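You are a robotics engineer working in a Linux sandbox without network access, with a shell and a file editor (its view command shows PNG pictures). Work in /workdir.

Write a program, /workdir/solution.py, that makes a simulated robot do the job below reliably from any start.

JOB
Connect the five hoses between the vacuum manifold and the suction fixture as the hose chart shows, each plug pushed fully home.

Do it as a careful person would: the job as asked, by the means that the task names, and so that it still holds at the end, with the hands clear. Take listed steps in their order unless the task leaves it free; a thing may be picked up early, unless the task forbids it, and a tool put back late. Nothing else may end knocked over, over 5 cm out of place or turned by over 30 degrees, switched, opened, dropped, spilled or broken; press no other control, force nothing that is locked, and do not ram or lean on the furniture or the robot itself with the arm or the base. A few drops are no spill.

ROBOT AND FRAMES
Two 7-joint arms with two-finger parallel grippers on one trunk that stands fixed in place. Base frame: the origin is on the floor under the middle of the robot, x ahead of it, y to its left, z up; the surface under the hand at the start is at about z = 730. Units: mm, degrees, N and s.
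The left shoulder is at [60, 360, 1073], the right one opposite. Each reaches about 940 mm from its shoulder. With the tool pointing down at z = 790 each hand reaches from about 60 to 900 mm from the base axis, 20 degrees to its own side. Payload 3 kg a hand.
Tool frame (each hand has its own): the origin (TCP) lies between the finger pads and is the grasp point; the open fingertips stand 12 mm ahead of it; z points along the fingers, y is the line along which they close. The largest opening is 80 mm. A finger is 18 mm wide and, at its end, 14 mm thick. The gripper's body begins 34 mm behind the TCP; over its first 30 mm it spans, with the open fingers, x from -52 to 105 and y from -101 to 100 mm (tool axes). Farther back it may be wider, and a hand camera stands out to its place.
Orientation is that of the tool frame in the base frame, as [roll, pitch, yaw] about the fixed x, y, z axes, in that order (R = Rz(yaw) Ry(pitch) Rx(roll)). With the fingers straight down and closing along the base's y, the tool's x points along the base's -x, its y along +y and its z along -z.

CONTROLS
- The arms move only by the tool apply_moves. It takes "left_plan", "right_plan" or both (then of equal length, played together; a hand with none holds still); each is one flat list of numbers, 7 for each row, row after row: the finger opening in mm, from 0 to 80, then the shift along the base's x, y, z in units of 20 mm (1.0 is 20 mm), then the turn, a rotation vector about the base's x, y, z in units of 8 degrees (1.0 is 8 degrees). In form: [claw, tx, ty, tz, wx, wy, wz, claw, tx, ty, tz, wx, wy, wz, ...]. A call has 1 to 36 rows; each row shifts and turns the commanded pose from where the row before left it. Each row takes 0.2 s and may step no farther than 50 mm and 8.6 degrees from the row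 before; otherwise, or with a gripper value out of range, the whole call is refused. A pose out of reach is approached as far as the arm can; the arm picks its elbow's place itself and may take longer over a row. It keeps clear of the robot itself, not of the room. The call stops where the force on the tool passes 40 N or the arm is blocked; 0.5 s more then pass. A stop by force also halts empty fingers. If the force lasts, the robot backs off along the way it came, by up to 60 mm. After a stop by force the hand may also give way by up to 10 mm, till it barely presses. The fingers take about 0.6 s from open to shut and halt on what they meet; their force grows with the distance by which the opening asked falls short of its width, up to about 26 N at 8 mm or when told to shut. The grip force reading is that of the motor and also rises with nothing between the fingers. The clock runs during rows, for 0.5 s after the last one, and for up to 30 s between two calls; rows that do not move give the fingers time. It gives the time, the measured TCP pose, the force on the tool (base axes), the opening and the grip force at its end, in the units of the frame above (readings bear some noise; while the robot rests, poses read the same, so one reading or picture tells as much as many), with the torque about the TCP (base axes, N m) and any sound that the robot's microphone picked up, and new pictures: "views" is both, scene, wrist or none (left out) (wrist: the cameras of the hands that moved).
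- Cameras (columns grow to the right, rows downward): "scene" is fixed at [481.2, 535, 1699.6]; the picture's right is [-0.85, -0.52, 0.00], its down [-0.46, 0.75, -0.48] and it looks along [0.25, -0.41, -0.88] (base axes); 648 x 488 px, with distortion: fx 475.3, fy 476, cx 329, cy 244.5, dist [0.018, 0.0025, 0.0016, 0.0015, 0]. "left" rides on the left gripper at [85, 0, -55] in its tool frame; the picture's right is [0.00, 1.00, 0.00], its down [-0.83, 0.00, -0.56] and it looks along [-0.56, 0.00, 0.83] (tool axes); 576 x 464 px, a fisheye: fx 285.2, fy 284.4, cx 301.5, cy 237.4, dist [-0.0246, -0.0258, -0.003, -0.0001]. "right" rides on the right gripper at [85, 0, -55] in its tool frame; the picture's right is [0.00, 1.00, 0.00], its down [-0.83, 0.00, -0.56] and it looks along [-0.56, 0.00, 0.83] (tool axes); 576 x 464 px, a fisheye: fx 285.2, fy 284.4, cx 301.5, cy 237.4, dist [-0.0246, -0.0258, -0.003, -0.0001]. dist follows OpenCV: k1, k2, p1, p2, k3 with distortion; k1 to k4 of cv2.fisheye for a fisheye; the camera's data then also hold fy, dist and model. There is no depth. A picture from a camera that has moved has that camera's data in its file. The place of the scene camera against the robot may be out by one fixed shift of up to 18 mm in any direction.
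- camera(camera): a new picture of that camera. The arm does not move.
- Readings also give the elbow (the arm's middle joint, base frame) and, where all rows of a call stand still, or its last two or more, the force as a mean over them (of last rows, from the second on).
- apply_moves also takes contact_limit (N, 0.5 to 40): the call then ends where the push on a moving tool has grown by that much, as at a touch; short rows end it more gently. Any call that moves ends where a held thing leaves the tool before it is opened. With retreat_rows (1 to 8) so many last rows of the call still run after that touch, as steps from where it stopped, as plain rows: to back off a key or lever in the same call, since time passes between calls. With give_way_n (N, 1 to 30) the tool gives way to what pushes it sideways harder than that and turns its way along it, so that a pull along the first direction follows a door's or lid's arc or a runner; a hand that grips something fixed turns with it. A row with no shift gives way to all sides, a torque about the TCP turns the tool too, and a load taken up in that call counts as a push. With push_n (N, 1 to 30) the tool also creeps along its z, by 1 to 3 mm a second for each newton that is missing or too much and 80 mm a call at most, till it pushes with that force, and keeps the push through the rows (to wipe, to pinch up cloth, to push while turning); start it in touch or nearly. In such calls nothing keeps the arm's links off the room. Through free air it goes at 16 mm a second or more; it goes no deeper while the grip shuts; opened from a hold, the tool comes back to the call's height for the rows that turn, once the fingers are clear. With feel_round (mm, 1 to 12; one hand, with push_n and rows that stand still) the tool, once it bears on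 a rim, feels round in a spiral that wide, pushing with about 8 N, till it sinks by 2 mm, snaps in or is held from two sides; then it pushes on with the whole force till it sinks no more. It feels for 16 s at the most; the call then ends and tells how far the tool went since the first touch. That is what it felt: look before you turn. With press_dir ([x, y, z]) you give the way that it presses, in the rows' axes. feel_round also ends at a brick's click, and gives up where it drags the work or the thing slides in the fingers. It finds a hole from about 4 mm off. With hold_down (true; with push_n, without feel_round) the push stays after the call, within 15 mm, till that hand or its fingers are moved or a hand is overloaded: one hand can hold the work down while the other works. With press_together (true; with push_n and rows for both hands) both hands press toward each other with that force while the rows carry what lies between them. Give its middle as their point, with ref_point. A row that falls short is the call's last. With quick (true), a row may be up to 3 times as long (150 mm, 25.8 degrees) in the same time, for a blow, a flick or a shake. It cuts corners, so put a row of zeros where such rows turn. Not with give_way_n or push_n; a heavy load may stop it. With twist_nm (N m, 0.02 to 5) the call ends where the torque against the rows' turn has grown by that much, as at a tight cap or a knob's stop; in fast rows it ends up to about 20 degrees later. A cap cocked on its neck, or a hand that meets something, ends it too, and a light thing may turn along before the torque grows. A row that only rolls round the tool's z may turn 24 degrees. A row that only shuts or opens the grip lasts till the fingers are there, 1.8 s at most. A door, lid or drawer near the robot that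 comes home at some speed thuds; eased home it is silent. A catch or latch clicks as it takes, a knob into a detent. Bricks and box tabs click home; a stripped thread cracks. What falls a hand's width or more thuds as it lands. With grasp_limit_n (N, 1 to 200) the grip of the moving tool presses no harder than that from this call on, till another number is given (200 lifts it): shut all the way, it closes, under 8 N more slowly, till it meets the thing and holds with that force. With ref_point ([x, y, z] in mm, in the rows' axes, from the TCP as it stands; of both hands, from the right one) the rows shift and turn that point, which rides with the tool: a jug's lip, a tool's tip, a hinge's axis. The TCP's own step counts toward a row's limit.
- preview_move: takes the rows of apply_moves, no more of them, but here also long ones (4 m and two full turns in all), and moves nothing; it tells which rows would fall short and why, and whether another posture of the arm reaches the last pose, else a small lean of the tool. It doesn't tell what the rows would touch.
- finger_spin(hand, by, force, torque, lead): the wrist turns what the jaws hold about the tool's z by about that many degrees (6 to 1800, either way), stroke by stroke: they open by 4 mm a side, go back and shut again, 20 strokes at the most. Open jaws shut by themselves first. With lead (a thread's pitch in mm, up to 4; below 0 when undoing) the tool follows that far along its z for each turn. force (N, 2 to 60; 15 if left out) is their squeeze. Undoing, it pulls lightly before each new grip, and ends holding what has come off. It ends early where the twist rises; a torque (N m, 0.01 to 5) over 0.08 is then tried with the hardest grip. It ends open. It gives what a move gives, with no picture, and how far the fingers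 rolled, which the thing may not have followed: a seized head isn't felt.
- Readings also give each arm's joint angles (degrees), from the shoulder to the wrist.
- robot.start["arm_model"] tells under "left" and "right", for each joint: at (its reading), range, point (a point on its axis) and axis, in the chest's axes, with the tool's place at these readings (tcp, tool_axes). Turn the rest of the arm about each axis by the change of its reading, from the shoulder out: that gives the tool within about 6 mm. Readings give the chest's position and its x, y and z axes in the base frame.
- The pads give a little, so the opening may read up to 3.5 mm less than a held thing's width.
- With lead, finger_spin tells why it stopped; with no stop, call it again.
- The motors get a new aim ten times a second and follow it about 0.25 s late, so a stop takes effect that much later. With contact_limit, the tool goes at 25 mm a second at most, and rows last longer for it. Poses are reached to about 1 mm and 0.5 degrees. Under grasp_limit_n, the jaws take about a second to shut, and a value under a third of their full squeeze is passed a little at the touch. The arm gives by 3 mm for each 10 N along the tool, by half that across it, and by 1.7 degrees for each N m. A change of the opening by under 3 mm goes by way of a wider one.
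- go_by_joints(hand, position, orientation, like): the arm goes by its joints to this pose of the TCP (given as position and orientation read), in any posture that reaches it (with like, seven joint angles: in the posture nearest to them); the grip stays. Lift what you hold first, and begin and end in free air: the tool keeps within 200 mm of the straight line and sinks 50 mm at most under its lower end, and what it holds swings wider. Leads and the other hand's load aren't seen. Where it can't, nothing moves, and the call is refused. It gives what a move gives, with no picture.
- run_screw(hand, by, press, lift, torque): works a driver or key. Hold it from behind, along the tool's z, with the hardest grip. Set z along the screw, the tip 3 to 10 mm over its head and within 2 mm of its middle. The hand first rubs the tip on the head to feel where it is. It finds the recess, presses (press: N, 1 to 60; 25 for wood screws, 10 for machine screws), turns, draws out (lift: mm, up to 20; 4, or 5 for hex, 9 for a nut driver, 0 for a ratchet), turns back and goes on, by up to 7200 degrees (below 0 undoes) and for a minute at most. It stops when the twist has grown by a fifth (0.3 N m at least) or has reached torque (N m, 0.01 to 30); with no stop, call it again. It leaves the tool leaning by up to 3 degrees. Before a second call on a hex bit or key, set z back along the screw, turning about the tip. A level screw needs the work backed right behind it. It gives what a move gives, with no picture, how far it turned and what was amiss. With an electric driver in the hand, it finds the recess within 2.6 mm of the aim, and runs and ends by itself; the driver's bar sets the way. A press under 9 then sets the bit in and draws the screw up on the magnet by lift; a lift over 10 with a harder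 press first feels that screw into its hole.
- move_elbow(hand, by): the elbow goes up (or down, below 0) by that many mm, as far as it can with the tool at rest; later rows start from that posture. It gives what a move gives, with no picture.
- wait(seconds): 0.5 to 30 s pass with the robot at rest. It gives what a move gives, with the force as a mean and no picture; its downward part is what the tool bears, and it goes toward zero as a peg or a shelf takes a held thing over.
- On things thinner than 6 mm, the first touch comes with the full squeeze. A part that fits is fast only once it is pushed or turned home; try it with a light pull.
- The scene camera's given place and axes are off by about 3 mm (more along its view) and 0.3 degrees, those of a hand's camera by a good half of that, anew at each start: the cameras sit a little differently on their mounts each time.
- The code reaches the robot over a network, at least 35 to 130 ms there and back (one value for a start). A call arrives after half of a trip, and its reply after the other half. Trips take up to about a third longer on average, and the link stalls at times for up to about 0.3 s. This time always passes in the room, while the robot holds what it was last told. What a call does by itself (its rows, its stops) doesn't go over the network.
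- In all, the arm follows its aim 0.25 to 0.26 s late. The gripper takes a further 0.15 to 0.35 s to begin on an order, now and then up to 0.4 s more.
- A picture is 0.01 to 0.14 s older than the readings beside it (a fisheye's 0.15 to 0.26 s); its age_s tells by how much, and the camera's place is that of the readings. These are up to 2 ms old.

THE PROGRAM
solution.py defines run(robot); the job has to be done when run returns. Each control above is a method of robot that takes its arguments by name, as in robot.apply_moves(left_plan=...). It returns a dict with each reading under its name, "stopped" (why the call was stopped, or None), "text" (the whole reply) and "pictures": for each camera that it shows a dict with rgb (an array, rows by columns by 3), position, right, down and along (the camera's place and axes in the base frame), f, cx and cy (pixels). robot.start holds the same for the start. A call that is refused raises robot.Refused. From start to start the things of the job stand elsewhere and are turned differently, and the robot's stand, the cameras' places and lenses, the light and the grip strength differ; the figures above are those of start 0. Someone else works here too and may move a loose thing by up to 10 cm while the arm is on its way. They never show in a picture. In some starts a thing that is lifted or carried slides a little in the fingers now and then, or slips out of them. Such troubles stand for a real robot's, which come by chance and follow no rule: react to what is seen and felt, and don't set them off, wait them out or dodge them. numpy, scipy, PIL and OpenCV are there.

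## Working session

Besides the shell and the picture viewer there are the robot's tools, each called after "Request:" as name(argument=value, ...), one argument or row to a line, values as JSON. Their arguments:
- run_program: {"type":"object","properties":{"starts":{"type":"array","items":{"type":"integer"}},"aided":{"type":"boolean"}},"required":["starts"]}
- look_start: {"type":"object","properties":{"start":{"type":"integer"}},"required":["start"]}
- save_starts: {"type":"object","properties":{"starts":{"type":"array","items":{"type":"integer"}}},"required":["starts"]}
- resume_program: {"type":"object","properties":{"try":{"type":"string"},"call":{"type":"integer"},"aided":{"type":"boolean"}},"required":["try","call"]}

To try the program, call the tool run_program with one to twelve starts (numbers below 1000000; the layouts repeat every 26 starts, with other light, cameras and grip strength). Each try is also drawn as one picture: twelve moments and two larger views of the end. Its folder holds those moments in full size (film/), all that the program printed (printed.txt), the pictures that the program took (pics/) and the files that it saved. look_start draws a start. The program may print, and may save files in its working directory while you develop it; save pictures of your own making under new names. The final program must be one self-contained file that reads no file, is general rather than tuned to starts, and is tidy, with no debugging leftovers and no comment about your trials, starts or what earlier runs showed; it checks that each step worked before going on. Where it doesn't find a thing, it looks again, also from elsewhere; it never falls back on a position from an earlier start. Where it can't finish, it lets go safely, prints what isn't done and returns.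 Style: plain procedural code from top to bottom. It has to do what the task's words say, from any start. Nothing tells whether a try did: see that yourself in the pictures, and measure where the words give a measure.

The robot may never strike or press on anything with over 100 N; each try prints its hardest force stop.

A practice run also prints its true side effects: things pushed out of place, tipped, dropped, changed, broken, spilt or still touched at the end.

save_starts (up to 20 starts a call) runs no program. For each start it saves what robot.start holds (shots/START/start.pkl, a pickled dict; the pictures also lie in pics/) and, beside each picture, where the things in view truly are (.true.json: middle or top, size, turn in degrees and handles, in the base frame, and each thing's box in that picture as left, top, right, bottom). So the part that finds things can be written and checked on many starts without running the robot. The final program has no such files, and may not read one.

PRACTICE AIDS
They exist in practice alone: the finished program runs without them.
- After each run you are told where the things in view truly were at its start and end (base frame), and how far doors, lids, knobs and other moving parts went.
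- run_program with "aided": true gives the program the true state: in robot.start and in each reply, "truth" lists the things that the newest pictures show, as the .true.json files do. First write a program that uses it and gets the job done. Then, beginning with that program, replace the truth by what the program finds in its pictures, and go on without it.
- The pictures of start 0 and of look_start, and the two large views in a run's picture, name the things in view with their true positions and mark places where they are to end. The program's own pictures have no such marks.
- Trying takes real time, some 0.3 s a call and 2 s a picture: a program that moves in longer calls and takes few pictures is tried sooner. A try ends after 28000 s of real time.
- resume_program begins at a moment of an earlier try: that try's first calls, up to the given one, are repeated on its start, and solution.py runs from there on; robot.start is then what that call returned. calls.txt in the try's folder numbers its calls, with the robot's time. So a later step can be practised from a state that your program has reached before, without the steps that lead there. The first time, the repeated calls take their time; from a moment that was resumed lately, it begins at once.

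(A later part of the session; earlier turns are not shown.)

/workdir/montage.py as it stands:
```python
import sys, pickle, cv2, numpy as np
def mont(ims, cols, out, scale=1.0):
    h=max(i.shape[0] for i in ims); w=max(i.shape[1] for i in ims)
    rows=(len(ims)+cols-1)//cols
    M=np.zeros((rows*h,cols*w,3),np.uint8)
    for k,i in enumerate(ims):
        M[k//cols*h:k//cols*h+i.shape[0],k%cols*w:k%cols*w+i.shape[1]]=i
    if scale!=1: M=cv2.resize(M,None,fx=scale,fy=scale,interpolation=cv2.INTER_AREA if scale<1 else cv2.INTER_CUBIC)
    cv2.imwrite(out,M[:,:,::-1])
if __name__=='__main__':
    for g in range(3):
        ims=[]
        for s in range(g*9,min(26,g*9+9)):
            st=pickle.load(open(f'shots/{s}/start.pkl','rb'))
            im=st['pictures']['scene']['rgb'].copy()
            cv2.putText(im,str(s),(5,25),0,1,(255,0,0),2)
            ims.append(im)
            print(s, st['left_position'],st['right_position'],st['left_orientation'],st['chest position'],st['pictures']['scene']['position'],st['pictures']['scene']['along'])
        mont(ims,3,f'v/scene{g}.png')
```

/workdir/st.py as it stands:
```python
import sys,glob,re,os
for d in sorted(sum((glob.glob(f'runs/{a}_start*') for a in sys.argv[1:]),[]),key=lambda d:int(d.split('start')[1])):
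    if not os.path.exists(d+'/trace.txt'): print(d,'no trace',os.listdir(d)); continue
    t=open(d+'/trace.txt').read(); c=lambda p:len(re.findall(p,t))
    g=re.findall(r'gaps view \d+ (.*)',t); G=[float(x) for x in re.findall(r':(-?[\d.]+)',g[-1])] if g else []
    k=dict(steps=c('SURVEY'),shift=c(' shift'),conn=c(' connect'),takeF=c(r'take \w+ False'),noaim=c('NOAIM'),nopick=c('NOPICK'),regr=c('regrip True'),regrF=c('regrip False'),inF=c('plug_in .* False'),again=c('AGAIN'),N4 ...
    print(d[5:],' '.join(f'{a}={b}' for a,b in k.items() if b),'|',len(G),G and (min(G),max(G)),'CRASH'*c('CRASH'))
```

```bash
cd /workdir && cat src/g_act.py src/h_main.py dbg.py
```

```text
# ---------------------------------------------------------------- handling

def let_go(robot, hand):
    """Open the fingers and rise straight up, opening them wider on the way so that no hose stays caught."""
    set_opening(robot, hand, max(arms[hand]["opening"], 25.0))
    shift(robot, hand, 30.0 * UP, step=16.0)
    arms[hand]["opening"] = 50.0
    shift(robot, hand, max(TRAVEL_HEIGHT - height_of(arms[hand]["aim"]), 0.0) * UP)


def lower(robot, hand, place, yaw, tilt):
    """Bring the hand down to a pose, the last of the way slowly and no farther than a light touch."""
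    move(robot, hand, [(place + 26.0 * UP, yaw, tilt)], step=25.0, settle=2)
    move(robot, hand, [(place, yaw, tilt)], step=3.0, contact_limit=6.0)


def shut_on(robot, hand, widths):
    """Shut the fingers. True if they stop between these widths."""
    return widths[0] < set_opening(robot, hand, 0.0) < widths[1]


def take(robot, grip):
    """Lower the fingers round the thing and shut them. True if they hold something of its width."""
    hand, place, pose = grip["hand"], grip["place"], (grip["yaw"], grip["tilt"])
    arms[hand]["opening"] = grip["opening"]
    if move(robot, hand, [(at_height(place, 140.0), *pose)]):
        lower(robot, hand, place, *pose)
        if arms[hand]["at"][2] < place[2] + 3.0 and shut_on(robot, hand, grip["widths"]):
            return True
    let_go(robot, hand)
    return False


def carry(robot, goals, height, **options):
    """Lift what the hands hold and take it over their (place, yaw) goals, turning only away from the blocks.

    True if they got there and still hold it. A hand that has lost its hold rises out of the way.
    """
    def away(place):
        distance, sideways, _ = on_bench(place)
        return bench_point(max(distance, 115.0), sideways, height)

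    paths = {}
    for hand, (goal, yaw) in goals.items():
        start, start_yaw, tilt = arms[hand]["aim"], arms[hand]["yaw"], arms[hand]["tilt"]
        paths[hand] = [(at_height(start, height), start_yaw, tilt), (away(start), start_yaw, tilt),
                       (away(goal), yaw, tilt), (at_height(goal, height), yaw, tilt)]
    arrived = move_hands(robot, paths, step=25.0, **options)
    empty = [hand for hand in goals if not holding(hand)]
    for hand in empty:
        let_go(robot, hand)
    return arrived and not empty


def set_down(robot, hands):
    """Lay down what these hands still hold, where it is, and let go."""
    hands = [hand for hand in hands if holding(hand)]
    for hand in hands:
        arm = arms[hand]
        lower(robot, hand, at_height(arm["aim"], tool_height(arm["tilt"], OVER_HOSE + 0.5)), arm["yaw"], arm["tilt"])
    for hand in hands:
        let_go(robot, hand)


def aimed_anew(views, end, grip):
    """The grip, set right by the close views; None if it is no longer to be had."""
    colour, grips = end["colour"], []
    if grip["length"] < SLEEVE_HALF:
        plug = locate_plug(views, end["plug"])
        if plug:
            grips = pinch_grips(near_table(views, plug["place"]), plug)
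    else:
        found = locate_hose(views, colour, grip["spot"], grip["yaw"])
        if found:
            spot, yaw = found
            table = near_table(views, spot)
            for along in (0.0, 8.0, -8.0, 16.0, -16.0):
                grips += straddles(table, colour, spot + along * heading(yaw), yaw, grip["length"])
    grips = [new for new in grips if new["hand"] == grip["hand"] and abs(new["yaw"] - grip["yaw"]) < 45.0]
    return min(grips, key=lambda new: new["shared"], default=None)


def shift_hose(robot, moves):
    """Take a hose by one or two grips and lay it down at their goals. With plugs seated, a light tug ends the move."""
    goals, height = {}, 0.0
    for end, planned, goal, yaw in moves:
        hand = planned["hand"]
        make_room(robot, hand, [planned["place"], goal])
        views = close_look(robot, planned)
        grip = views and aimed_anew(views, end, planned)
        if not grip or not take(robot, grip):
            missed.append((hand, end["colour"], planned["place"]))
            for other in goals:
                let_go(robot, other)
            return
        shift(robot, hand, 3.0 * UP)
        goals[hand] = (goal, yaw)
        needed = 30.0 + 25.0 * len(moves) + 0.33 * min(grip["length"], 200.0)
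        height = max(height, needed, height_of(grip["place"]) + 30.0)
    if not carry(robot, goals, height, **({"contact_limit": 5.0} if seated else {})):
        missed.extend((planned["hand"], end["colour"], planned["place"]) for end, planned, _, _ in moves)
    set_down(robot, goals)


def regrip(robot, grip, goal, yaw):
    """Take a pinched plug to a free place and grip it firmly there, between half-open fingers. True if that worked."""
    hand = grip["hand"]
    if not carry(robot, {hand: (goal, yaw)}, max(50.0, height_of(grip["place"]) + 30.0)):
        set_down(robot, [hand])
        return False
    lower(robot, hand, at_height(goal, tool_height(0.0, OVER_HOSE)), yaw, 0.0)
    set_opening(robot, hand, 2 * SLEEVE_RADIUS + 3.5)
    place = at_height(goal + (grip["length"] - GRIP_BEHIND) * heading(yaw), tool_height(GRIP_TILT))
    move(robot, hand, [(place + 5.0 * UP, yaw, GRIP_TILT)], settle=2)
    move(robot, hand, [(place, yaw, GRIP_TILT)], step=2.0, contact_limit=6.0)
    if arms[hand]["at"][2] < place[2] + 2.5 and shut_on(robot, hand, SLEEVE_WIDTHS):
        return True
    let_go(robot, hand)
    return False


def pick_up(robot, table, end):
    """Get the plug firmly between the fingers while it lies level on the table. True if that worked."""
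    hand = end["grip"]["hand"]
    make_room(robot, hand, [end["place"], end["port"]])
    views = close_look(robot, end["grip"])
    plug = views and locate_plug(views, end["plug"])
    grip = plug and lifting_grip(near_table(views, plug["place"]), plug, [hand], end["side"])
    if not grip:
        return False
    if grip["tilt"] == GRIP_TILT:
        return take(robot, grip)
    goal = regrip_goal(table, end, grip)
    if not goal or not take(robot, grip):
        return False
    return regrip(robot, grip, *goal)


def push(robot, hand, side, **options):
    """Push the held plug at the block. Gives whether it sank in, and whether it snapped."""
    plan = {hand + "_plan": [0.0] * 7 * 5}
    reply = robot.apply_moves(**plan, push_n=15.0, press_dir=heading(bench[side]["yaw"]).tolist(), **options)
    take_reading(hand, reply, True)
    snapped = "snap" in str(reply.get("heard", ""))
    return snapped or "sank" in str(reply["stopped"]), snapped


def push_again(robot, hand, side, colour, gap):
    """Grip a plug afresh where it stands in its port, which lets it come level, and push it to the bottom."""
    yaw = bench[side]["yaw"]
    place = port_of(side, colour) - (SLEEVE_HALF + GRIP_BEHIND + gap) * heading(yaw)
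    place += (tool_height(GRIP_TILT) - SLEEVE_RADIUS) * UP
    set_opening(robot, hand, GRIP_OPENING + 2.0)
    if np.linalg.norm(arms[hand]["aim"] - place) > 20.0:
        make_room(robot, hand, [place])
        travel(robot, {hand: (place + 60.0 * UP, yaw, GRIP_TILT)})
        lower(robot, hand, place, yaw, GRIP_TILT)
    else:
        move(robot, hand, [(place, yaw, GRIP_TILT)], step=3.0, contact_limit=6.0)
    if shut_on(robot, hand, SLEEVE_WIDTHS):
        if gap > 2.5:
            push(robot, hand, side, feel_round=1.0)
        push(robot, hand, side)


def plug_in(robot, hand, end):
    """Push the held plug into its port and let go of it there. False if it did not go in."""
    arm, side, yaw = arms[hand], end["side"], bench[end["side"]]["yaw"]
    ahead = heading(yaw)
    touch = end["port"] - (TIP_END + GRIP_BEHIND) * ahead + arm["over_axis"] * UP
    make_room(robot, hand, [touch])
    if not carry(robot, {hand: (touch - 20.0 * ahead, yaw)}, CARRY_HEIGHT):
        return False
    for radius in (4.0, 7.0):
        move(robot, hand, [(touch - 20.0 * ahead, yaw, GRIP_TILT)], step=12.0, settle=3)
        move(robot, hand, [(touch - 5.0 * ahead, yaw, GRIP_TILT)], step=4.0, contact_limit=5.0)
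        if not holding(hand):
            break
        sank, snapped = push(robot, hand, side, feel_round=radius)
        if sank and (arm["at"] - touch) @ ahead > 5.0:
            if snapped:
                push(robot, hand, side)
            else:
                push_again(robot, hand, side, end["colour"], 5.0)
            let_go(robot, hand)
            seated[side, end["colour"]] = None
            return True
        shift(robot, hand, -((arm["at"] - touch) @ ahead + 20.0) * ahead, step=8.0)
    if not holding(hand):
        let_go(robot, hand)
    return False


def put_back(robot, taken):
    """Lay the plugs that the hands still hold in front of the loops, with the hose slack."""
    goals = {}
    for hand, end in taken.items():
        if holding(hand):
            side, colour = end["side"], end["colour"]
            sideways = SIDE[side] * 250.0
            if (OTHER[side], colour) in seated:
                sideways = on_bench(port_of(OTHER[side], colour))[1] + SIDE[side] * 330.0
            goals[hand] = (bench_point(290.0, sideways, 0.0), bench["yaw"] + SIDE[side] * 75.0)
    if goals:
        carry(robot, goals, CARRY_HEIGHT)
    set_down(robot, goals)


def connect(robot, table, ends):
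    """Take up these ends of a hose, one in each hand, and plug them in."""
    taken = {}
    for end in sorted(ends, key=lambda end: end["grip"]["tilt"]):
        hand = end["grip"]["hand"]
        if not pick_up(robot, table, end):
            missed.append((hand, end["colour"], end["place"]))
            for other in taken:
                let_go(robot, other)
            return
        arms[hand]["over_axis"] = height_of(arms[hand]["at"]) - SLEEVE_RADIUS
        shift(robot, hand, 3.0 * UP)
        taken[hand] = end
    sideways = {hand: on_bench(end["port"])[1] for hand, end in taken.items()}
    if len(taken) == 2:
        sideways["right"] = min(sideways["right"], sideways["left"] - HANDS_APART)
    goals = {hand: (bench_point(115.0, sideways[hand], 0.0), bench["yaw"]) for hand in taken}
    going = carry(robot, goals, CARRY_HEIGHT)
    for hand in sorted(taken):
        going = going and holding(hand) and plug_in(robot, hand, taken[hand])
    put_back(robot, taken)

# ---------------------------------------------------------------- the job

def check_ports(robot):
    """See which plugs are in their ports, and push home any that stand off or have crept out."""
    for pushes_left in (3, 2, 1, 0):
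        before, gaps = dict(seated), port_gaps(robot)
        seated.clear()
        for key, gap in gaps.items():
            home_gap = gap if before.get(key) is None else before[key]
            seated[key] = home_gap if gap <= min(HOME_GAP, home_gap + 0.8) else None
        short = [key for key in seated if seated[key] is None]
        if not short or not pushes_left:
            return
        for side, colour in short:
            push_again(robot, side, side, colour, gaps[side, colour])
            let_go(robot, side)


def describe_hoses(table, ends, tries):
    """The loose hoses by colour, each with its ends, the grips that would connect them and what stands against that."""
    for end in ends:
        side, hands = end["side"], [end["side"]]
        if end["anchor"] is not None and within_reach(OTHER[side], end["port"], bench["yaw"], GRIP_TILT) is not None:
            hands.append(OTHER[side])
        end["grip"] = end["plug"] and lifting_grip(table, end["plug"], hands, side)
    colours = [colour for colour in COLOURS if any(end["colour"] == colour for end in ends)]
    hoses = {}
    for colour in colours:
        own = [end for end in ends if end["colour"] == colour]
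        cramped = len(own) == 2 and on_bench(own[0]["place"])[1] - on_bench(own[1]["place"])[1] < HANDS_APART
        hoses[colour] = dict(
            ends=own,
            tries=tries[colour],
            cramped=cramped,
            unready=cramped or not all(end["grip"] for end in own),
            hemmed=any(too_near(end["place"]) > 10.0 and not end["grip"] for end in own),
            under={other: place for end in own for other, place in crossings(table, end, colours).items()},
            distance=on_bench(own[0]["line"])[0].mean())
    return hoses


def in_the_way(hose, colour):
    """Whether a hose would be hard to get at once that of this colour is connected. After many tries it is let be."""
    under = any(under_loop(colour, end["place"]) > 15.0 for end in hose["ends"])
    return (hose["hemmed"] and hose["tries"] < 12) or (under and hose["tries"] < 5)


def to_shift(hoses, colour):
    """The hoses that have to be shifted before this one is connected, from the top and the front of the pile."""
    def depth(other):
        return 250.0 * len(hoses[other]["under"]) + 30.0 * hoses[other]["tries"] - hoses[other]["distance"]

    needed = [other for other, hose in hoses.items()
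              if (hose["unready"] if other == colour else in_the_way(hose, colour))]
    on_top = [other for other, hose in hoses.items()
              if other not in needed and not hose["under"] and hose["tries"] < 3
              and any(other in hoses[low]["under"] for low in needed)]
    return sorted(needed + on_top, key=depth)


def trouble(hoses, colour):
    """How much has to be done before a hose can be connected, and how much lifting it would disturb."""
    hose, queue = hoses[colour], to_shift(hoses, colour)
    moves = (sum(1.0 + 0.7 * bool(hoses[other]["under"]) for other in queue)
             + 1.7 * len(set(hose["under"]) - set(queue))
             + 0.3 * max(hose["tries"] - 4, 0) - 3.0 * (len(hose["ends"]) == 1))
    return ONE_MOVE * moves + 0.3 * hose["distance"]


def next_step(table, hoses, anyhow):
    """What to do next: (colour, moves) to shift a hose, (colour, None) to connect it, or None.

    A poor shift is made only if nothing better is at hand. With anyhow, a hose is connected as far as that can be had.
    """
    at_edge = [colour for colour, hose in hoses.items()
               if near_edge(hose["ends"][0]["line"]).max() > 60.0 and hose["tries"] < 12]
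    order, poor = sorted(hoses, key=lambda colour: trouble(hoses, colour)), []
    for colour in order:
        queue = to_shift(hoses, colour)
        for other in at_edge + queue:
            plan = plan_shift(table, hoses, other, queue + [colour])
            if plan and (plan[0] < 2.5 * ONE_MOVE or hoses[other]["hemmed"] or other in at_edge):
                return other, plan[1]
            if plan:
                poor.append((plan[0] + trouble(hoses, colour), other, plan[1]))
        if not queue:
            return colour, None
    if poor:
        return min(poor, key=lambda option: option[0])[1:]
    grippable = [colour for colour in order if any(end["grip"] for end in hoses[colour]["ends"])]
    return (grippable[0], None) if anyhow and grippable else None


def connect_hoses(robot):
    """Look, do the next step and check it, till all plugs are seated or no view shows anything more to try."""
    tries, idle = dict.fromkeys(COLOURS, 0), 0
    for _ in range(MAX_STEPS):
        table, ends = survey(robot, idle)
        hoses = describe_hoses(table, ends, tries)
        step = next_step(table, hoses, idle >= 2)
        if step is None:
            missed.clear()
            idle += 1
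            if idle > 4:
                return
            continue
        (colour, moves), idle = step, 0
        tries[colour] += 1
        if moves:
            shift_hose(robot, moves)
        else:
            ends = [end for end in hoses[colour]["ends"] if end["grip"]]
            connect(robot, table, ends[:1] if hoses[colour]["cramped"] else ends)
        if seated or not moves:
            check_ports(robot)
        if len(seated) == 2 * len(COLOURS):
            return


def run(robot):
    wake_arms(robot)
    seated.clear()
    missed.clear()
    labels = measure_blocks(robot)
    if labels is None or not read_chart(robot, labels):
        print("Not done: no hose is connected, since the ports or the chart could not be read.")
        return
    try:
        connect_hoses(robot)
    except robot.Refused as refusal:
        print(f"Giving up, since a move was refused: {refusal}")
        for hand in HANDS:
            take_reading(hand, arms[hand]["reply"], True)
        set_down(robot, HANDS)
    travel(robot, {hand: survey_pose(hand) for hand in HANDS})
    for colour, (side, name) in product(COLOURS, zip(HANDS, ("manifold", "fixture"))):
        if seated.get((side, colour)) is None:
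            print(f"Not done: the {colour} hose is not fully connected to the {name}.")
import pickle as _pk, time as _tm, traceback as _tb
_RF=[None]; _LOG=[]; _N=[0]; _OUT=[]; _T=[0]; _TRUTH={}; _STATE={}
def _p(*a):
    _OUT.append(' '.join(str(x) for x in a)); open('trace.txt','w').write('\n'.join(_OUT)+'\n')
def _r(v,n=0): return np.round(np.asarray(v,float),n).astype(float if n else int).tolist()
def _b(p,n=0): return _r(on_bench(p),n)
class _Robot:
    def __init__(s,r): s.r=r; s.start=r.start; s.n=0; s.last=None; s.Refused=r.Refused
    def __getattr__(s,k):
        def f(**a):
            s.n+=1
            try: s.last=r=getattr(s.r,k)(**a)
            except Exception as e: _RF[0]=str(e)[:150]; raise
            _T[0]=(s.n,s.last.get('t'))
            if k!='camera':
                with open('moves.txt','a') as fh:
                    for h in HANDS:
                        if h+'_plan' in a or a.get('hand')==h:
                            print(s.n,r.get('t'),k[:5],h[0],len(a.get(h+'_plan',[]))//7,_r(r[h+'_position']),round(arms[h]['yaw']),round(arms[h]['tilt']),'J',_r(r[h+'_joint angles']),'E',_r(r[h+'_elbow']),(r['stopped'] or '')[:90],file=fh)
            return s.last
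        return f
_look=look
def look(robot,hand):
    v=_look(robot,hand); _TRUTH[len(_LOG)]=robot.last.get('truth'); _LOG.append((hand,{k:(cv2.imencode('.png',x)[1] if k=='rgb' else x) for k,x in v.items() if k!='tints'},arms[hand]['at'],arms[hand]['at_axes'])); return v
_tr=take_reading
def take_reading(hand,reply,resume):
    miss=np.linalg.norm(measured_pose(hand,reply)[0]-arms[hand]['aim']) if 'aim' in arms[hand] else 0
    _tr(hand,reply,resume); st=reply.get('stopped') or ''
    if (st or miss>8 or reply.get('heard')) and 'origin' in bench:
        st=st.split(': ',1)[-1][:60].replace('the force on the tool changed by as much as was asked','touch').split(';')[0]
        _p('     .',hand,_b(arms[hand]['at'],1),st or ('SHORT %.0f'%miss if miss>8 else ''),*[v for k,v in reply.items() if 'heard' in k or 'went' in k],'F',_r(reply[hand+'_force']),'o',reply[hand+'_opening'])
_sv=survey
def survey(robot,variant):
    n=len(_LOG); c=_T[0]; t=_sv(robot,variant); _N[0]+=1; _p('SURVEY',_N[0],'view',n,'n',len(_LOG)-n,'call,t',c); return t
_ns=next_step
def next_step(table,hoses,anyhow):
    _STATE[_N[0]]=(dict(seated),{c:h['tries'] for c,h in hoses.items()},list(missed),anyhow)
    _p('  ends',' '.join(e['side'][0]+e['colour'][0]+('?' if not e['plug'] else '-' if not e['grip'] else '' if e['grip']['tilt'] else '^')+'(%d,%d)'%tuple(_b(e['place'])[:2]) for h in hoses.values() for e in h['ends']),' '.join(k[0]+'<'+''.join(c[0] for c in h['under']) for k,h in hoses.items() if h['under']))
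    _PL.clear(); r=_ns(table,hoses,anyhow)
    if _PL: _p(' plans',*_PL)
    if r is None: _p(' IDLE')
    return r
_ps=plan_shift; _PL=[]
def plan_shift(table,hoses,colour,waiting):
    r=_ps(table,hoses,colour,waiting); _PL.append(colour[0]+'/'+waiting[-1][0]+':'+('%d'%r[0] if r else 'none')); return r
_cn=connect
def connect(robot,table,chosen):
    _p(' connect',chosen[0]['colour'],[(e['side'],e['grip']['hand'],_r(e['grip']['yaw'])) for e in chosen]); _cn(robot,table,chosen)
_sh=shift_hose
def shift_hose(robot,moves):
    for end,grip,goal,yaw in moves:
        _p(' shift' if len(moves)==1 else ' lift',end['side'][0]+end['colour'][0],grip['hand'][0].upper(),'len',int(grip['length']),'open',grip['opening'],_b(grip['place']),_r(grip['yaw']),'to',_b(goal)[:2],_r(yaw),'SHARED'*grip['shared'])
    _sh(robot,moves)
_sw=swing
def swing(robot,hand,*a):
    r=_sw(robot,hand,*a)
    if not r: _p('   NOSWING',hand,_b(a[0]),_r(a[1:]),_RF[0])
    return r
_lp=locate_plug
def locate_plug(views,plug):
    r=_lp(views,plug); _p('   located view',len(_LOG)-2,r and (_b(r['place'],1),'moved',_r((r['place']-plug['place'])[:2],1),_r(wrap(r['yaw']-plug['yaw'])))); return r
_lh=locate_hose
def locate_hose(views,colour,spot,yaw):
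    r=_lh(views,colour,spot,yaw); _p('   located view',len(_LOG)-2,r and (_b(r[0],1),'moved',_r((r[0]-spot)[:2],1),_r(wrap(r[1]-yaw)))); return r
_aa=aimed_anew
def aimed_anew(views,end,grip):
    r=_aa(views,end,grip)
    if not r: _p('   NOAIM')
    return r
_pu_=pick_up
def pick_up(robot,table,end):
    r=_pu_(robot,table,end)
    if not r: _p('   NOPICK',end['side'],end['colour'])
    return r
_tk=take
def take(robot,grip):
    r=_tk(robot,grip); _p('   take',grip['hand'],r,'tilt',grip['tilt'],'h',_b(grip['place'],1)[2],_SH[0]); _SH[0]=None; return r
_SH=[None]
_so=set_opening
def set_opening(robot,hand,o):
    r=_so(robot,hand,o)
    if o==0: _SH[0]=('shut',r,'at',_b(arms[hand]['at'],1))
    return r
_rg=regrip
def regrip(robot,grip,goal,yaw):
    r=_rg(robot,grip,goal,yaw); _p('   regrip',r,_b(goal)[:2],_r(yaw),_SH[0]); return r
_pi=plug_in
def plug_in(robot,hand,end):
    r=_pi(robot,hand,end); _p('   plug_in',end['side'],end['colour'],r); return r
_pa=push_again
def push_again(robot,hand,side,colour,gap):
    r=_pa(robot,hand,side,colour,gap); _p('   AGAIN',side,colour,gap,_SH[0]); return r
_pg=port_gaps
def port_gaps(robot):
    r=_pg(robot); _p('  gaps view',len(_LOG)-2,' '.join(f'{s[0]}{c[0]}:{g}' for (s,c),g in r.items()),*['LOST %s %s'%k for k in seated if k not in r],*['NEW %s %s'%k for k in r if k not in seated]); return r
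_fb=fit_blocks
def fit_blocks(b,v):
    r=_fb(b,v); _p('fit',r); return r
_run=run
def run(robot):
    try: _run(_Robot(robot)); _p('END',_T[0],'rss',__import__('resource').getrusage(0).ru_maxrss//1024)
    except Exception: _p('CRASH',_tb.format_exc()); raise
    finally:
        _pk.dump((_LOG,bench,{h:(arms[h]['mount'],arms[h]['wood']) for h in HANDS}),open('log.pkl','wb')); _pk.dump((_TRUTH,_STATE),open('truth.pkl','wb'))
MAX_STEPS=40
```

Request:
run_program(
  starts=[50,51,52,54,55,58,59,64,65],
  aided=true,
)

```text
start 50: the program ran to its end; ended at 608 s after 331 calls; force stops 0; side effects: none; picture: runs/027_start50/film.png
truly, at the start (base frame, mm): red hose middle [525.0, 121.0, 734.0]; red hose plug middle [612.0, 375.0, 738.0], turned 110.0 degrees; red hose plug middle [477.0, -142.0, 738.0], turned 4.0 degrees; yellow hose middle [660.0, 93.0, 734.0]; yellow hose plug middle [643.0, 361.0, 738.0], turned 7.0 degrees; yellow hose plug middle [685.0, -175.0, 738.0], turned 147.0 degrees; green hose middle [566.0, -53.0, 736.0]; green hose plug middle [634.0, 204.0, 738.0], turned -25.0 degrees; green hose plug middle [564.0, -318.0, 738.0], turned -169.0 degrees; blue hose middle [714.0, 105.0, 734.0]; blue hose plug middle [705.0, 374.0, 738.0], turned 16.0 degrees; blue hose plug middle [723.0, -164.0, 738.0], turned 13.0 degrees; white hose middle [579.0, 76.0, 735.0]; white hose plug middle [501.0, 332.0, 738.0], turned 21.0 degrees; white hose plug middle [622.0, -189.0, 738.0], turned -173.0 degrees
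truly, at the end (base frame, mm): red hose middle [685.0, 79.0, 755.0]; red hose plug middle [796.0, 260.0, 770.0], turned 90.0 degrees; red hose plug middle [796.0, -95.0, 770.0], turned 41.0 degrees; yellow hose middle [679.0, 68.0, 755.0]; yellow hose plug middle [796.0, 215.0, 770.0], turned -91.0 degrees; yellow hose plug middle [796.0, -50.0, 770.0], turned -90.0 degrees; green hose middle [690.0, -3.0, 751.0]; green hose plug middle [796.0, 170.0, 770.0], turned -89.0 degrees; green hose plug middle [796.0, -185.0, 770.0], turned -91.0 degrees; blue hose middle [670.0, -4.0, 746.0]; blue hose plug middle [796.0, 125.0, 770.0], turned 90.0 degrees; blue hose plug middle [796.0, -140.0, 770.0], turned 90.0 degrees; white hose middle [677.0, -66.0, 751.0]; white hose plug middle [796.0, 80.0, 770.0], turned -89.0 degrees; white hose plug middle [796.0, -230.0, 770.0], turned -92.0 degrees

start 51: the program ran to its end; ended at 848 s after 449 calls; force stops 0; side effects: none; picture: runs/027_start51/film.png
truly, at the start (base frame, mm): red hose middle [558.0, 129.0, 734.0]; red hose plug middle [611.0, 392.0, 738.0], turned 167.0 degrees; red hose plug middle [516.0, -137.0, 738.0], turned -4.0 degrees; yellow hose middle [721.0, 154.0, 734.0]; yellow hose plug middle [724.0, 420.0, 738.0], turned 180.0 degrees; yellow hose plug middle [649.0, -101.0, 738.0], turned -23.0 degrees; green hose middle [594.0, 168.0, 735.0]; green hose plug middle [507.0, 421.0, 738.0], turned -157.0 degrees; green hose plug middle [628.0, -95.0, 738.0], turned -3.0 degrees; blue hose middle [755.0, 63.0, 735.0]; blue hose plug middle [783.0, 330.0, 738.0], turned -2.0 degrees; blue hose plug middle [695.0, -198.0, 738.0], turned 163.0 degrees; white hose middle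 [716.0, 75.0, 736.0]; white hose plug middle [634.0, 330.0, 738.0], turned -161.0 degrees; white hose plug middle [774.0, -187.0, 738.0], turned 5.0 degrees
truly, at the end (base frame, mm): red hose middle [686.0, 131.0, 759.0]; red hose plug middle [796.0, 310.0, 770.0], turned -89.0 degrees; red hose plug middle [796.0, -45.0, 770.0], turned -90.0 degrees; yellow hose middle [669.0, 134.0, 747.0]; yellow hose plug middle [796.0, 265.0, 770.0], turned -84.0 degrees; yellow hose plug middle [796.0, 0.0, 770.0], turned 92.0 degrees; green hose middle [687.0, 42.0, 752.0]; green hose plug middle [796.0, 220.0, 770.0], turned -88.0 degrees; green hose plug middle [796.0, -135.0, 770.0], turned -92.0 degrees; blue hose middle [668.0, 43.0, 751.0]; blue hose plug middle [796.0, 175.0, 770.0], turned 90.0 degrees; blue hose plug middle [796.0, -90.0, 770.0], turned 91.0 degrees; white hose middle [677.0, -24.0, 753.0]; white hose plug middle [796.0, 130.0, 770.0], turned 91.0 degrees; white hose plug middle [796.0, -180.0, 770.0], turned 83.0 degrees

start 52: the program ran to its end; ended at 735 s after 405 calls; force stops 0; side effects: none; picture: runs/027_start52/film.png
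truly, at the start (base frame, mm): red hose middle [548.0, 139.0, 735.0]; red hose plug middle [542.0, 408.0, 738.0], turned 2.0 degrees; red hose plug middle [527.0, -127.0, 738.0], turned 169.0 degrees; yellow hose middle [702.0, 111.0, 734.0]; yellow hose plug middle [720.0, 379.0, 738.0], turned -1.0 degrees; yellow hose plug middle [663.0, -155.0, 738.0], turned 166.0 degrees; green hose middle [564.0, 37.0, 736.0]; green hose plug middle [652.0, 287.0, 738.0], turned -32.0 degrees; green hose plug middle [524.0, -227.0, 738.0], turned 171.0 degrees; blue hose middle [746.0, -25.0, 734.0]; blue hose plug middle [737.0, 244.0, 738.0], turned 17.0 degrees; blue hose plug middle [755.0, -294.0, 738.0], turned 14.0 degrees; white hose middle [689.0, -52.0, 735.0]; white hose plug middle [634.0, 211.0, 738.0], turned -169.0 degrees; white hose plug middle [731.0, -317.0, 738.0], turned 8.0 degrees
truly, at the end (base frame, mm): red hose middle [688.0, 92.0, 761.0]; red hose plug middle [796.0, 260.0, 770.0], turned -89.0 degrees; red hose plug middle [796.0, -95.0, 770.0], turned -90.0 degrees; yellow hose middle [669.0, 84.0, 747.0]; yellow hose plug middle [796.0, 215.0, 770.0], turned -81.0 degrees; yellow hose plug middle [796.0, -50.0, 770.0], turned 95.0 degrees; green hose middle [702.0, -13.0, 760.0]; green hose plug middle [796.0, 170.0, 770.0], turned -89.0 degrees; green hose plug middle [796.0, -185.0, 770.0], turned -91.0 degrees; blue hose middle [668.0, -11.0, 747.0]; blue hose plug middle [796.0, 125.0, 770.0], turned -90.0 degrees; blue hose plug middle [796.0, -140.0, 770.0], turned -91.0 degrees; white hose middle [676.0, -75.0, 752.0]; white hose plug middle [796.0, 80.0, 770.0], turned 91.0 degrees; white hose plug middle [796.0, -230.0, 770.0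], turned 86.0 degrees

start 54: the program ran to its end; ended at 1062 s after 590 calls; force stops 0; side effects: none; picture: runs/027_start54/film.png
truly, at the start (base frame, mm): red hose middle [645.0, 231.0, 741.0]; red hose plug middle [455.0, 412.0, 738.0], turned 35.0 degrees; red hose plug middle [885.0, 145.0, 738.0], turned -88.0 degrees; yellow hose middle [731.0, 175.0, 734.0]; yellow hose plug middle [682.0, 439.0, 738.0], turned 32.0 degrees; yellow hose plug middle [737.0, -92.0, 738.0], turned 3.0 degrees; green hose middle [564.0, 51.0, 735.0]; green hose plug middle [676.0, 287.0, 746.0], turned -32.0 degrees; green hose plug middle [545.0, -210.0, 738.0], turned -172.0 degrees; blue hose middle [686.0, 74.0, 734.0]; blue hose plug middle [677.0, 342.0, 738.0], turned 20.0 degrees; blue hose plug middle [710.0, -193.0, 738.0], turned 7.0 degrees; white hose middle [622.0, 158.0, 734.0]; white hose plug middle [625.0, 427.0, 738.0], turned 5.0 degrees; white hose plug middle [617.0, -111.0, 738.0], turned 168.0 degrees
truly, at the end (base frame, mm): red hose middle [644.0, 169.0, 760.0]; red hose plug middle [746.0, 359.0, 770.0], turned 93.0 degrees; red hose plug middle [746.0, 5.0, 770.0], turned 98.0 degrees; yellow hose middle [617.0, 182.0, 758.0]; yellow hose plug middle [746.0, 315.0, 770.0], turned 167.0 degrees; yellow hose plug middle [746.0, 50.0, 770.0], turned 78.0 degrees; green hose middle [639.0, 95.0, 755.0]; green hose plug middle [746.0, 270.0, 770.0], turned -89.0 degrees; green hose plug middle [746.0, -85.0, 770.0], turned -91.0 degrees; blue hose middle [621.0, 97.0, 748.0]; blue hose plug middle [746.0, 225.0, 770.0], turned 90.0 degrees; blue hose plug middle [746.0, -40.0, 770.0], turned 90.0 degrees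; white hose middle [629.0, 38.0, 753.0]; white hose plug middle [746.0, 180.0, 770.0], turned 89.0 degrees; white hose plug middle [746.0, -130.0, 770.0], turned 90.0 degrees

start 55: the program ran to its end; ended at 55 s after 37 calls; force stops 0; side effects: none; picture: runs/027_start55/film.png
truly, at the start (base frame, mm): red hose middle [575.0, 26.0, 737.0]; red hose plug middle [586.0, 290.0, 738.0], turned 6.0 degrees; red hose plug middle [489.0, -225.0, 739.0], turned 156.0 degrees; yellow hose middle [668.0, 90.0, 735.0]; yellow hose plug middle [662.0, 358.0, 738.0], turned -176.0 degrees; yellow hose plug middle [638.0, -176.0, 738.0], turned -24.0 degrees; green hose middle [543.0, 76.0, 734.0]; green hose plug middle [517.0, 342.0, 738.0], turned -2.0 degrees; green hose plug middle [609.0, -184.0, 738.0], turned -167.0 degrees; blue hose middle [717.0, -22.0, 734.0]; blue hose plug middle [722.0, 246.0, 738.0], turned 170.0 degrees; blue hose plug middle [709.0, -291.0, 738.0], turned 0.0 degrees; white hose middle [654.0, -34.0, 734.0]; white hose plug middle [635.0, 235.0, 738.0], turned 14.0 degrees; white hose plug middle [674.0, -302.0, 738.0], turned 157.0 degrees
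truly, at the end (base frame, mm): red hose middle [575.0, 26.0, 737.0]; red hose plug middle [586.0, 290.0, 738.0], turned 6.0 degrees; red hose plug middle [489.0, -225.0, 739.0], turned 156.0 degrees; yellow hose middle [668.0, 90.0, 735.0]; yellow hose plug middle [662.0, 358.0, 738.0], turned -176.0 degrees; yellow hose plug middle [638.0, -176.0, 738.0], turned -24.0 degrees; green hose middle [543.0, 76.0, 734.0]; green hose plug middle [517.0, 342.0, 738.0], turned -2.0 degrees; green hose plug middle [609.0, -184.0, 738.0], turned -167.0 degrees; blue hose middle [717.0, -22.0, 734.0]; blue hose plug middle [722.0, 246.0, 738.0], turned 170.0 degrees; blue hose plug middle [709.0, -291.0, 738.0], turned 0.0 degrees; white hose middle [654.0, -34.0, 734.0]; white hose plug middle [635.0, 235.0, 738.0], turned 14.0 degrees; white hose plug middle [674.0, -302.0, 738.0], turned 157.0 degrees
Not done: no hose is connected, since the ports or the chart could not be read.

start 58: the program ran to its end; ended at 747 s after 398 calls; force stops 0; side effects: none; picture: runs/027_start58/film.png
truly, at the start (base frame, mm): red hose middle [580.0, 78.0, 734.0]; red hose plug middle [547.0, 345.0, 738.0], turned 28.0 degrees; red hose plug middle [613.0, -189.0, 738.0], turned 18.0 degrees; yellow hose middle [774.0, 73.0, 735.0]; yellow hose plug middle [771.0, 341.0, 738.0], turned -176.0 degrees; yellow hose plug middle [744.0, -193.0, 738.0], turned -22.0 degrees; green hose middle [563.0, -33.0, 734.0]; green hose plug middle [537.0, 234.0, 738.0], turned 10.0 degrees; green hose plug middle [588.0, -301.0, 738.0], turned 174.0 degrees; blue hose middle [765.0, -61.0, 734.0]; blue hose plug middle [741.0, 205.0, 738.0], turned 4.0 degrees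; blue hose plug middle [791.0, -328.0, 738.0], turned 7.0 degrees; white hose middle [693.0, -19.0, 734.0]; white hose plug middle [636.0, 244.0, 738.0], turned 16.0 degrees; white hose plug middle [751.0, -282.0, 738.0], turned -170.0 degrees
truly, at the end (base frame, mm): red hose middle [687.0, 81.0, 752.0]; red hose plug middle [796.0, 260.0, 770.0], turned -87.0 degrees; red hose plug middle [796.0, -95.0, 770.0], turned 93.0 degrees; yellow hose middle [668.0, 84.0, 752.0]; yellow hose plug middle [796.0, 215.0, 770.0], turned 81.0 degrees; yellow hose plug middle [796.0, -50.0, 770.0], turned 81.0 degrees; green hose middle [685.0, -11.0, 762.0]; green hose plug middle [796.0, 169.0, 770.0], turned -92.0 degrees; green hose plug middle [796.0, -185.0, 770.0], turned 85.0 degrees; blue hose middle [670.0, -9.0, 750.0]; blue hose plug middle [796.0, 125.0, 770.0], turned 91.0 degrees; blue hose plug middle [796.0, -140.0, 770.0], turned 90.0 degrees; white hose middle [676.0, -77.0, 756.0]; white hose plug middle [796.0, 80.0, 770.0], turned 91.0 degrees; white hose plug middle [796.0, -230.0, 770.0], turned 90.0 degrees

start 59: the program ran to its end; ended at 662 s after 387 calls; force stops 0; side effects: none; picture: runs/027_start59/film.png
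truly, at the start (base frame, mm): red hose middle [503.0, 159.0, 734.0]; red hose plug middle [505.0, 428.0, 738.0], turned 20.0 degrees; red hose plug middle [500.0, -110.0, 738.0], turned 11.0 degrees; yellow hose middle [642.0, 181.0, 734.0]; yellow hose plug middle [613.0, 447.0, 738.0], turned 149.0 degrees; yellow hose plug middle [676.0, -86.0, 738.0], turned 5.0 degrees; green hose middle [406.0, 184.0, 734.0]; green hose plug middle [360.0, 449.0, 738.0], turned 14.0 degrees; green hose plug middle [451.0, -81.0, 738.0], turned 179.0 degrees; blue hose middle [630.0, 47.0, 737.0]; blue hose plug middle [691.0, 307.0, 738.0], turned -23.0 degrees; blue hose plug middle [612.0, -221.0, 738.0], turned -178.0 degrees; white hose middle [523.0, 86.0, 734.0]; white hose plug middle [521.0, 355.0, 738.0], turned 5.0 degrees; white hose plug middle [525.0, -183.0, 738.0], turned 169.0 degrees
truly, at the end (base frame, mm): red hose middle [585.0, 182.0, 761.0]; red hose plug middle [696.0, 360.0, 770.0], turned -102.0 degrees; red hose plug middle [696.0, 5.0, 770.0], turned 75.0 degrees; yellow hose middle [570.0, 180.0, 752.0]; yellow hose plug middle [696.0, 315.0, 770.0], turned 90.0 degrees; yellow hose plug middle [696.0, 50.0, 770.0], turned 89.0 degrees; green hose middle [586.0, 91.0, 758.0]; green hose plug middle [696.0, 270.0, 770.0], turned -90.0 degrees; green hose plug middle [696.0, -85.0, 770.0], turned -85.0 degrees; blue hose middle [569.0, 90.0, 751.0]; blue hose plug middle [696.0, 225.0, 770.0], turned 91.0 degrees; blue hose plug middle [696.0, -40.0, 770.0], turned 89.0 degrees; white hose middle [576.0, 27.0, 755.0]; white hose plug middle [696.0, 180.0, 770.0], turned 90.0 degrees; white hose plug middle [696.0, -130.0, 770.0], turned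 -90.0 degrees

start 64: the program ran to its end; ended at 1107 s after 600 calls; force stops 0; side effects: none; picture: runs/027_start64/film.png
truly, at the start (base frame, mm): red hose middle [543.0, 47.0, 734.0]; red hose plug middle [490.0, 311.0, 738.0], turned 110.0 degrees; red hose plug middle [600.0, -216.0, 738.0], turned 30.0 degrees; yellow hose middle [707.0, 55.0, 735.0]; yellow hose plug middle [749.0, 321.0, 738.0], turned 171.0 degrees; yellow hose plug middle [659.0, -209.0, 738.0], turned -12.0 degrees; green hose middle [594.0, -108.0, 734.0]; green hose plug middle [536.0, 155.0, 738.0], turned 16.0 degrees; green hose plug middle [648.0, -372.0, 738.0], turned -171.0 degrees; blue hose middle [723.0, 80.0, 735.0]; blue hose plug middle [682.0, 346.0, 738.0], turned 8.0 degrees; blue hose plug middle [771.0, -184.0, 738.0], turned -169.0 degrees; white hose middle [737.0, -11.0, 734.0]; white hose plug middle [775.0, 255.0, 738.0], turned 167.0 degrees; white hose plug middle [705.0, -278.0, 738.0], turned 1.0 degrees
truly, at the end (base frame, mm): red hose middle [686.0, 81.0, 753.0]; red hose plug middle [796.0, 259.0, 770.0], turned -87.0 degrees; red hose plug middle [796.0, -95.0, 770.0], turned -92.0 degrees; yellow hose middle [668.0, 84.0, 752.0]; yellow hose plug middle [796.0, 215.0, 770.0], turned -90.0 degrees; yellow hose plug middle [796.0, -50.0, 770.0], turned -73.0 degrees; green hose middle [687.0, -9.0, 753.0]; green hose plug middle [796.0, 170.0, 770.0], turned 88.0 degrees; green hose plug middle [796.0, -185.0, 770.0], turned -92.0 degrees; blue hose middle [669.0, -7.0, 746.0]; blue hose plug middle [796.0, 125.0, 770.0], turned -71.0 degrees; blue hose plug middle [796.0, -140.0, 770.0], turned 97.0 degrees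; white hose middle [676.0, -75.0, 758.0]; white hose plug middle [796.0, 80.0, 770.0], turned 91.0 degrees; white hose plug middle [796.0, -230.0, 770.0], turned 91.0 degrees

start 65: the program ran to its end; ended at 917 s after 502 calls; force stops 0; side effects: pressed on guard with the arm or base; picture: runs/027_start65/film.png
truly, at the start (base frame, mm): red hose middle [492.0, 256.0, 736.0]; red hose plug middle [555.0, 518.0, 738.0], turned 166.0 degrees; red hose plug middle [419.0, -2.0, 738.0], turned -23.0 degrees; yellow hose middle [606.0, 221.0, 734.0]; yellow hose plug middle [597.0, 489.0, 738.0], turned 178.0 degrees; yellow hose plug middle [655.0, -42.0, 738.0], turned 0.0 degrees; green hose middle [444.0, 129.0, 734.0]; green hose plug middle [448.0, 398.0, 738.0], turned 120.0 degrees; green hose plug middle [441.0, -141.0, 738.0], turned 3.0 degrees; blue hose middle [625.0, 149.0, 736.0]; blue hose plug middle [581.0, 412.0, 738.0], turned -2.0 degrees; blue hose plug middle [718.0, -101.0, 739.0], turned -124.0 degrees; white hose middle [641.0, 40.0, 736.0]; white hose plug middle [657.0, 308.0, 738.0], turned 179.0 degrees; white hose plug middle [618.0, -228.0, 738.0], turned -6.0 degrees
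truly, at the end (base frame, mm): red hose middle [637.0, 182.0, 751.0]; red hose plug middle [746.0, 360.0, 770.0], turned 79.0 degrees; red hose plug middle [746.0, 5.0, 770.0], turned 93.0 degrees; yellow hose middle [618.0, 184.0, 751.0]; yellow hose plug middle [746.0, 315.0, 770.0], turned -88.0 degrees; yellow hose plug middle [746.0, 50.0, 770.0], turned -92.0 degrees; green hose middle [638.0, 91.0, 748.0]; green hose plug middle [746.0, 270.0, 770.0], turned 78.0 degrees; green hose plug middle [746.0, -85.0, 770.0], turned 92.0 degrees; blue hose middle [619.0, 92.0, 752.0]; blue hose plug middle [746.0, 225.0, 770.0], turned -92.0 degrees; blue hose plug middle [746.0, -40.0, 769.0], turned -79.0 degrees; white hose middle [625.0, 27.0, 755.0]; white hose plug middle [746.0, 180.0, 770.0], turned -84.0 degrees; white hose plug middle [746.0, -130.0, 770.0], turned -98.0 degrees
```

```bash
cd /workdir; cat runs/027_start55/trace.txt; ls runs/027_start55 runs/027_start55/pics; cat el.py; python3 el.py 027; python3 st.py 027; cat dev.py
```

```text
fit 0.1088489675162656
END (37, None) rss 187
runs/027_start55:
calls.txt
film
film.png
log.pkl
moves.txt
pics
printed.txt
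solution.py
trace.txt
truth.pkl

runs/027_start55/pics:
000_left.json
000_left.png
000_right.json
000_right.png
000_scene.json
000_scene.png
002_left.json
002_left.png
003_right.json
003_right.png
007_left.json
007_left.png
009_left.json
009_left.png
012_left.json
012_left.png
014_left.json
014_left.png
018_right.json
018_right.png
021_right.json
021_right.png
023_right.json
023_right.png
026_right.json
026_right.png
034_left.json
034_left.png
038_left.json
038_left.png
042_left.json
042_left.png
045_left.json
045_left.png
import glob,re,pickle,sys,numpy as np
for d in sorted(sum((glob.glob(f'runs/{a}_start*') for a in sys.argv[1:]),[])):
    try: b=pickle.load(open(d+'/log.pkl','rb'))[1]
    except Exception: continue
    oy=b['origin'][1]; R={'l':[],'r':[]}
    for l in open(d+'/moves.txt'):
        m=re.match(r'(\d+) \S+ \S+ (\w) .* E \[(-?\d+), (-?\d+), (\d+)\]',l)
        R[m[2]].append(((675+oy-int(m[4])) if m[2]=='l' else int(m[4])-oy+600,int(m[1]),int(m[3]),int(m[5])))
    print(d[5:],'table %.1f'%(b['table']-730),min(R['l']),min(R['r']),'low',min(r[3] for r in R['l']+R['r']))
027_start50 table 0.1 (np.float64(281.9484557305443), 92, 153, 1381) (np.float64(202.05154426945575), 204, 227, 1350) low 1133
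027_start51 table 0.1 (np.float64(340.0892147232023), 228, 208, 1364) (np.float64(177.91078527679775), 34, 145, 1388) low 1117
027_start52 table 0.1 (np.float64(289.45468373758104), 88, 257, 1330) (np.float64(218.54531626241902), 323, 207, 1367) low 1124
027_start54 table 0.1 (np.float64(327.16413952959044), 136, 244, 1321) (np.float64(117.83586047040956), 209, 193, 1374) low 1052
027_start55 table -0.1 (np.float64(333.29375230468145), 13, 188, 1375) (np.float64(224.70624769531855), 4, 190, 1373) low 1179
027_start58 table 0.0 (np.float64(259.0164382107654), 103, 267, 1314) (np.float64(219.9835617892346), 308, 249, 1338) low 1109
027_start59 table 0.1 (np.float64(364.24077395905556), 105, 228, 1342) (np.float64(127.75922604094438), 37, 65, 1401) low 1148
027_start64 table -0.0 (np.float64(303.28369093694687), 171, 226, 1352) (np.float64(179.71630906305307), 462, 277, 1310) low 1097
027_start65 table -0.1 (np.float64(361.4761518851733), 56, 263, 1323) (np.float64(63.523848114826706), 216, 211, 1355) low 1123
027_start50 steps=7 shift=1 conn=5 | 10 (-1.25, 0.25) 
027_start51 steps=10 shift=3 conn=5 regr=1 again=3 | 10 (-1.0, 0.25) 
027_start52 steps=10 shift=3 conn=5 noaim=1 again=1 | 10 (-1.25, 0.0) 
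027_start54 steps=16 shift=10 conn=5 noaim=1 regr=3 again=2 short=1 shared=1 | 10 (-1.5, -0.25) 
027_start55  | 0 [] 
027_start58 steps=9 shift=3 conn=5 regr=3 | 10 (-1.0, 0.25) 
027_start59 steps=8 shift=2 conn=5 regr=3 | 10 (-1.75, 0.5) 
027_start64 steps=17 shift=8 conn=5 takeF=1 noaim=1 regr=2 idle=1 | 10 (-1.0, -0.25) 
027_start65 steps=11 shift=1 conn=5 again=3 shared=1 | 10 (-1.75, -0.5) 
import glob,pickle,json,sys
for f in sorted(glob.glob('/workdir/src/[a-y]_*.py')): exec(compile(open(f).read(),f,'exec'))
from montage import mont
def load_log(d):
    LOG,b,a=pickle.load(open(f'{d}/log.pkl','rb'))
    bench.clear(); bench.update(b); seated.clear(); missed.clear()
    if not bench.get('chart'): bench['chart']={'left':dict(zip(COLOURS,range(5))),'right':dict(zip(COLOURS,(1,0,3,2,4)))}
    for h in HANDS: arms[h]=dict(mount=a[h][0],wood=a[h][1])
    out=[]
    for h,v,p,R in LOG:
        if v['rgb'].ndim<3: v['rgb']=cv2.imdecode(v['rgb'],1)
        v=remount(v,arms[h]['mount']); v['tints']=tints(v['rgb'],arms[h]['wood']); v['hand']=h; v['wood']=arms[h]['wood']; v['at']=p; v['at_axes']=R; out.append(v)
    return out
PAL={'red':(255,40,40),'yellow':(255,230,0),'green':(0,200,60),'blue':(60,110,255),'white':(255,255,255),'brass':(170,90,0)}
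def draw_table(T,plugs=(),traces=()):
    im=np.zeros(T['seen'].shape+(3,),np.float32)+T['seen'][...,None]*50
    for c,p in PAL.items(): im=im*(1-T[c][...,None])+T[c][...,None]*np.array(p)
    im=im.astype(np.uint8).copy()
    px=lambda p:(int(round(p[1]-T['corner'][1])),int(round(p[0]-T['corner'][0])))
    for p in plugs:
        c=strip(p['place'],p['yaw'],[-16,16],[-11,11])
        cv2.polylines(im,[np.array([px(c[0,0]),px(c[1,0]),px(p['place']+40*heading(p['yaw'])),px(c[1,1]),px(c[0,1])])],True,(255,0,255),1)
    for t in traces:
        for q in t: cv2.circle(im,px(q),1,(0,0,0),-1)
    return im[::-1,::-1].copy()
def truth_of(s):
    return json.load(open(glob.glob(f'shots/{s%26}/pics/*scene.true.json')[0] if glob.glob(f'shots/{s%26}/pics/*scene.true.json') else glob.glob(f'shots/{s%26}/*scene.true.json')[0]))

def ortho(views,sc=2.6,label=''):
    pts=plane_grid(bench_point(-60,540,8),heading(-90.),heading(180.),np.arange(0,1080,sc),np.arange(0,590,sc))
    a,b=[sample(v['rgb'],project(v,pts))*(200*np.array([1,.87,.7])/arms[v['hand']]['wood']/1.1) for v in views]
    im=np.clip(np.where((on_bench(pts)[1]>0)[...,None],a,b),0,255).astype(np.uint8).copy()
    cv2.putText(im,str(label),(5,im.shape[0]-8),0,0.7,(0,0,0),2)
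    return im
def opx(p,sc=2.6):
    q=np.asarray(p)-bench_point(-60,540,8); return int(round(-q[1]/sc)),int(round(-q[0]/sc))
def first_survey(s):
    import re,os
    d=[x for x in (f'runs/010_start{s}',f'runs/011_start{s}',f'runs/006_start{s}') if os.path.exists(x)][0]
    V=load_log(d)
    n=11 if '006' in d else int(re.search(r'SURVEY 1 view (\d+)',open(d+'/trace.txt').read())[1])
    return V[n:n+2]
```

```bash
cd /workdir && cat montage.py; python3 - <<'E'
import cv2,numpy as np
ims=[cv2.imread(f'runs/027_start55/pics/{n}_left.png') for n in ('034','038','042','045')]
cv2.imwrite('v/a.png',np.vstack([np.hstack(ims[:2]),np.hstack(ims[2:])]))
E
awk '$4=="r"' runs/027_start65/moves.txt | sed -n '/^20[0-9] /,/^23[0-9] /p' | cut -c1-170
```

```text
import sys, pickle, cv2, numpy as np
def mont(ims, cols, out, scale=1.0):
    h=max(i.shape[0] for i in ims); w=max(i.shape[1] for i in ims)
    rows=(len(ims)+cols-1)//cols
    M=np.zeros((rows*h,cols*w,3),np.uint8)
    for k,i in enumerate(ims):
        M[k//cols*h:k//cols*h+i.shape[0],k%cols*w:k%cols*w+i.shape[1]]=i
    if scale!=1: M=cv2.resize(M,None,fx=scale,fy=scale,interpolation=cv2.INTER_AREA if scale<1 else cv2.INTER_CUBIC)
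    cv2.imwrite(out,M[:,:,::-1])
if __name__=='__main__':
    for g in range(3):
        ims=[]
        for s in range(g*9,min(26,g*9+9)):
            st=pickle.load(open(f'shots/{s}/start.pkl','rb'))
            im=st['pictures']['scene']['rgb'].copy()
            cv2.putText(im,str(s),(5,25),0,1,(255,0,0),2)
            ims.append(im)
            print(s, st['left_position'],st['right_position'],st['left_orientation'],st['chest position'],st['pictures']['scene']['position'],st['pictures']['scene']['along'])
        mont(ims,3,f'v/scene{g}.png')
207 375.8 apply r 6 [701, 5, 803] 0 18 J [-121, -55, 148, 91, 31, 28, 16] E [251, -125, 1194] 
208 377.6 apply r 6 [702, 5, 777] 0 18 J [-122, -58, 149, 89, 32, 26, 15] E [259, -123, 1179] 
209 378.9 apply r 4 [716, 6, 777] 0 18 J [-123, -60, 149, 86, 32, 28, 16] E [266, -126, 1168] 
210 383.5 apply r 5 [738, 5, 777] 0 18 J [-126, -64, 148, 78, 32, 33, 17] E [278, -130, 1149] stopped in row 5 (right hand): it sank and bears again, or is held from two 
211 385.1 apply r 5 [739, 6, 777] -1 17 J [-126, -64, 148, 77, 32, 34, 17] E [277, -132, 1149] 
212 387.1 apply r 1 [739, 6, 777] -1 16 J [-126, -64, 148, 77, 32, 34, 17] E [281, -133, 1150] 
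213 388.1 apply r 2 [743, 4, 806] -1 16 J [-124, -62, 144, 78, 36, 36, 14] E [272, -129, 1164] 
214 389.3 apply r 3 [743, 5, 910] -1 16 J [-119, -53, 138, 81, 34, 44, 14] E [247, -134, 1214] 
216 400.1 go_by r 0 [610, -134, 1027] -1 16 J [-53, 23, 77, 121, -17, 44, -13] E [211, -421, 1355] stopped (right hand): the arm was blocked; the commanded pose is now th
217 405.4 apply r 23 [727, -69, 911] -90 0 J [14, 42, 13, 81, -10, 58, 119] E [320, -279, 1254] 
221 411.5 go_by r 0 [606, -134, 1060] -90 0 J [12, 17, 10, 96, 3, 82, 21] E [220, -312, 1354] 
222 413.1 apply r 5 [606, -134, 1060] 0 -15 J [12, 17, 10, 96, 3, 82, 21] E [224, -311, 1352] 
235 434.5 go_by r 0 [581, -90, 910] 0 -15 J [27, 19, 1, 119, -1, 42, -63] E [218, -279, 1346] 
```

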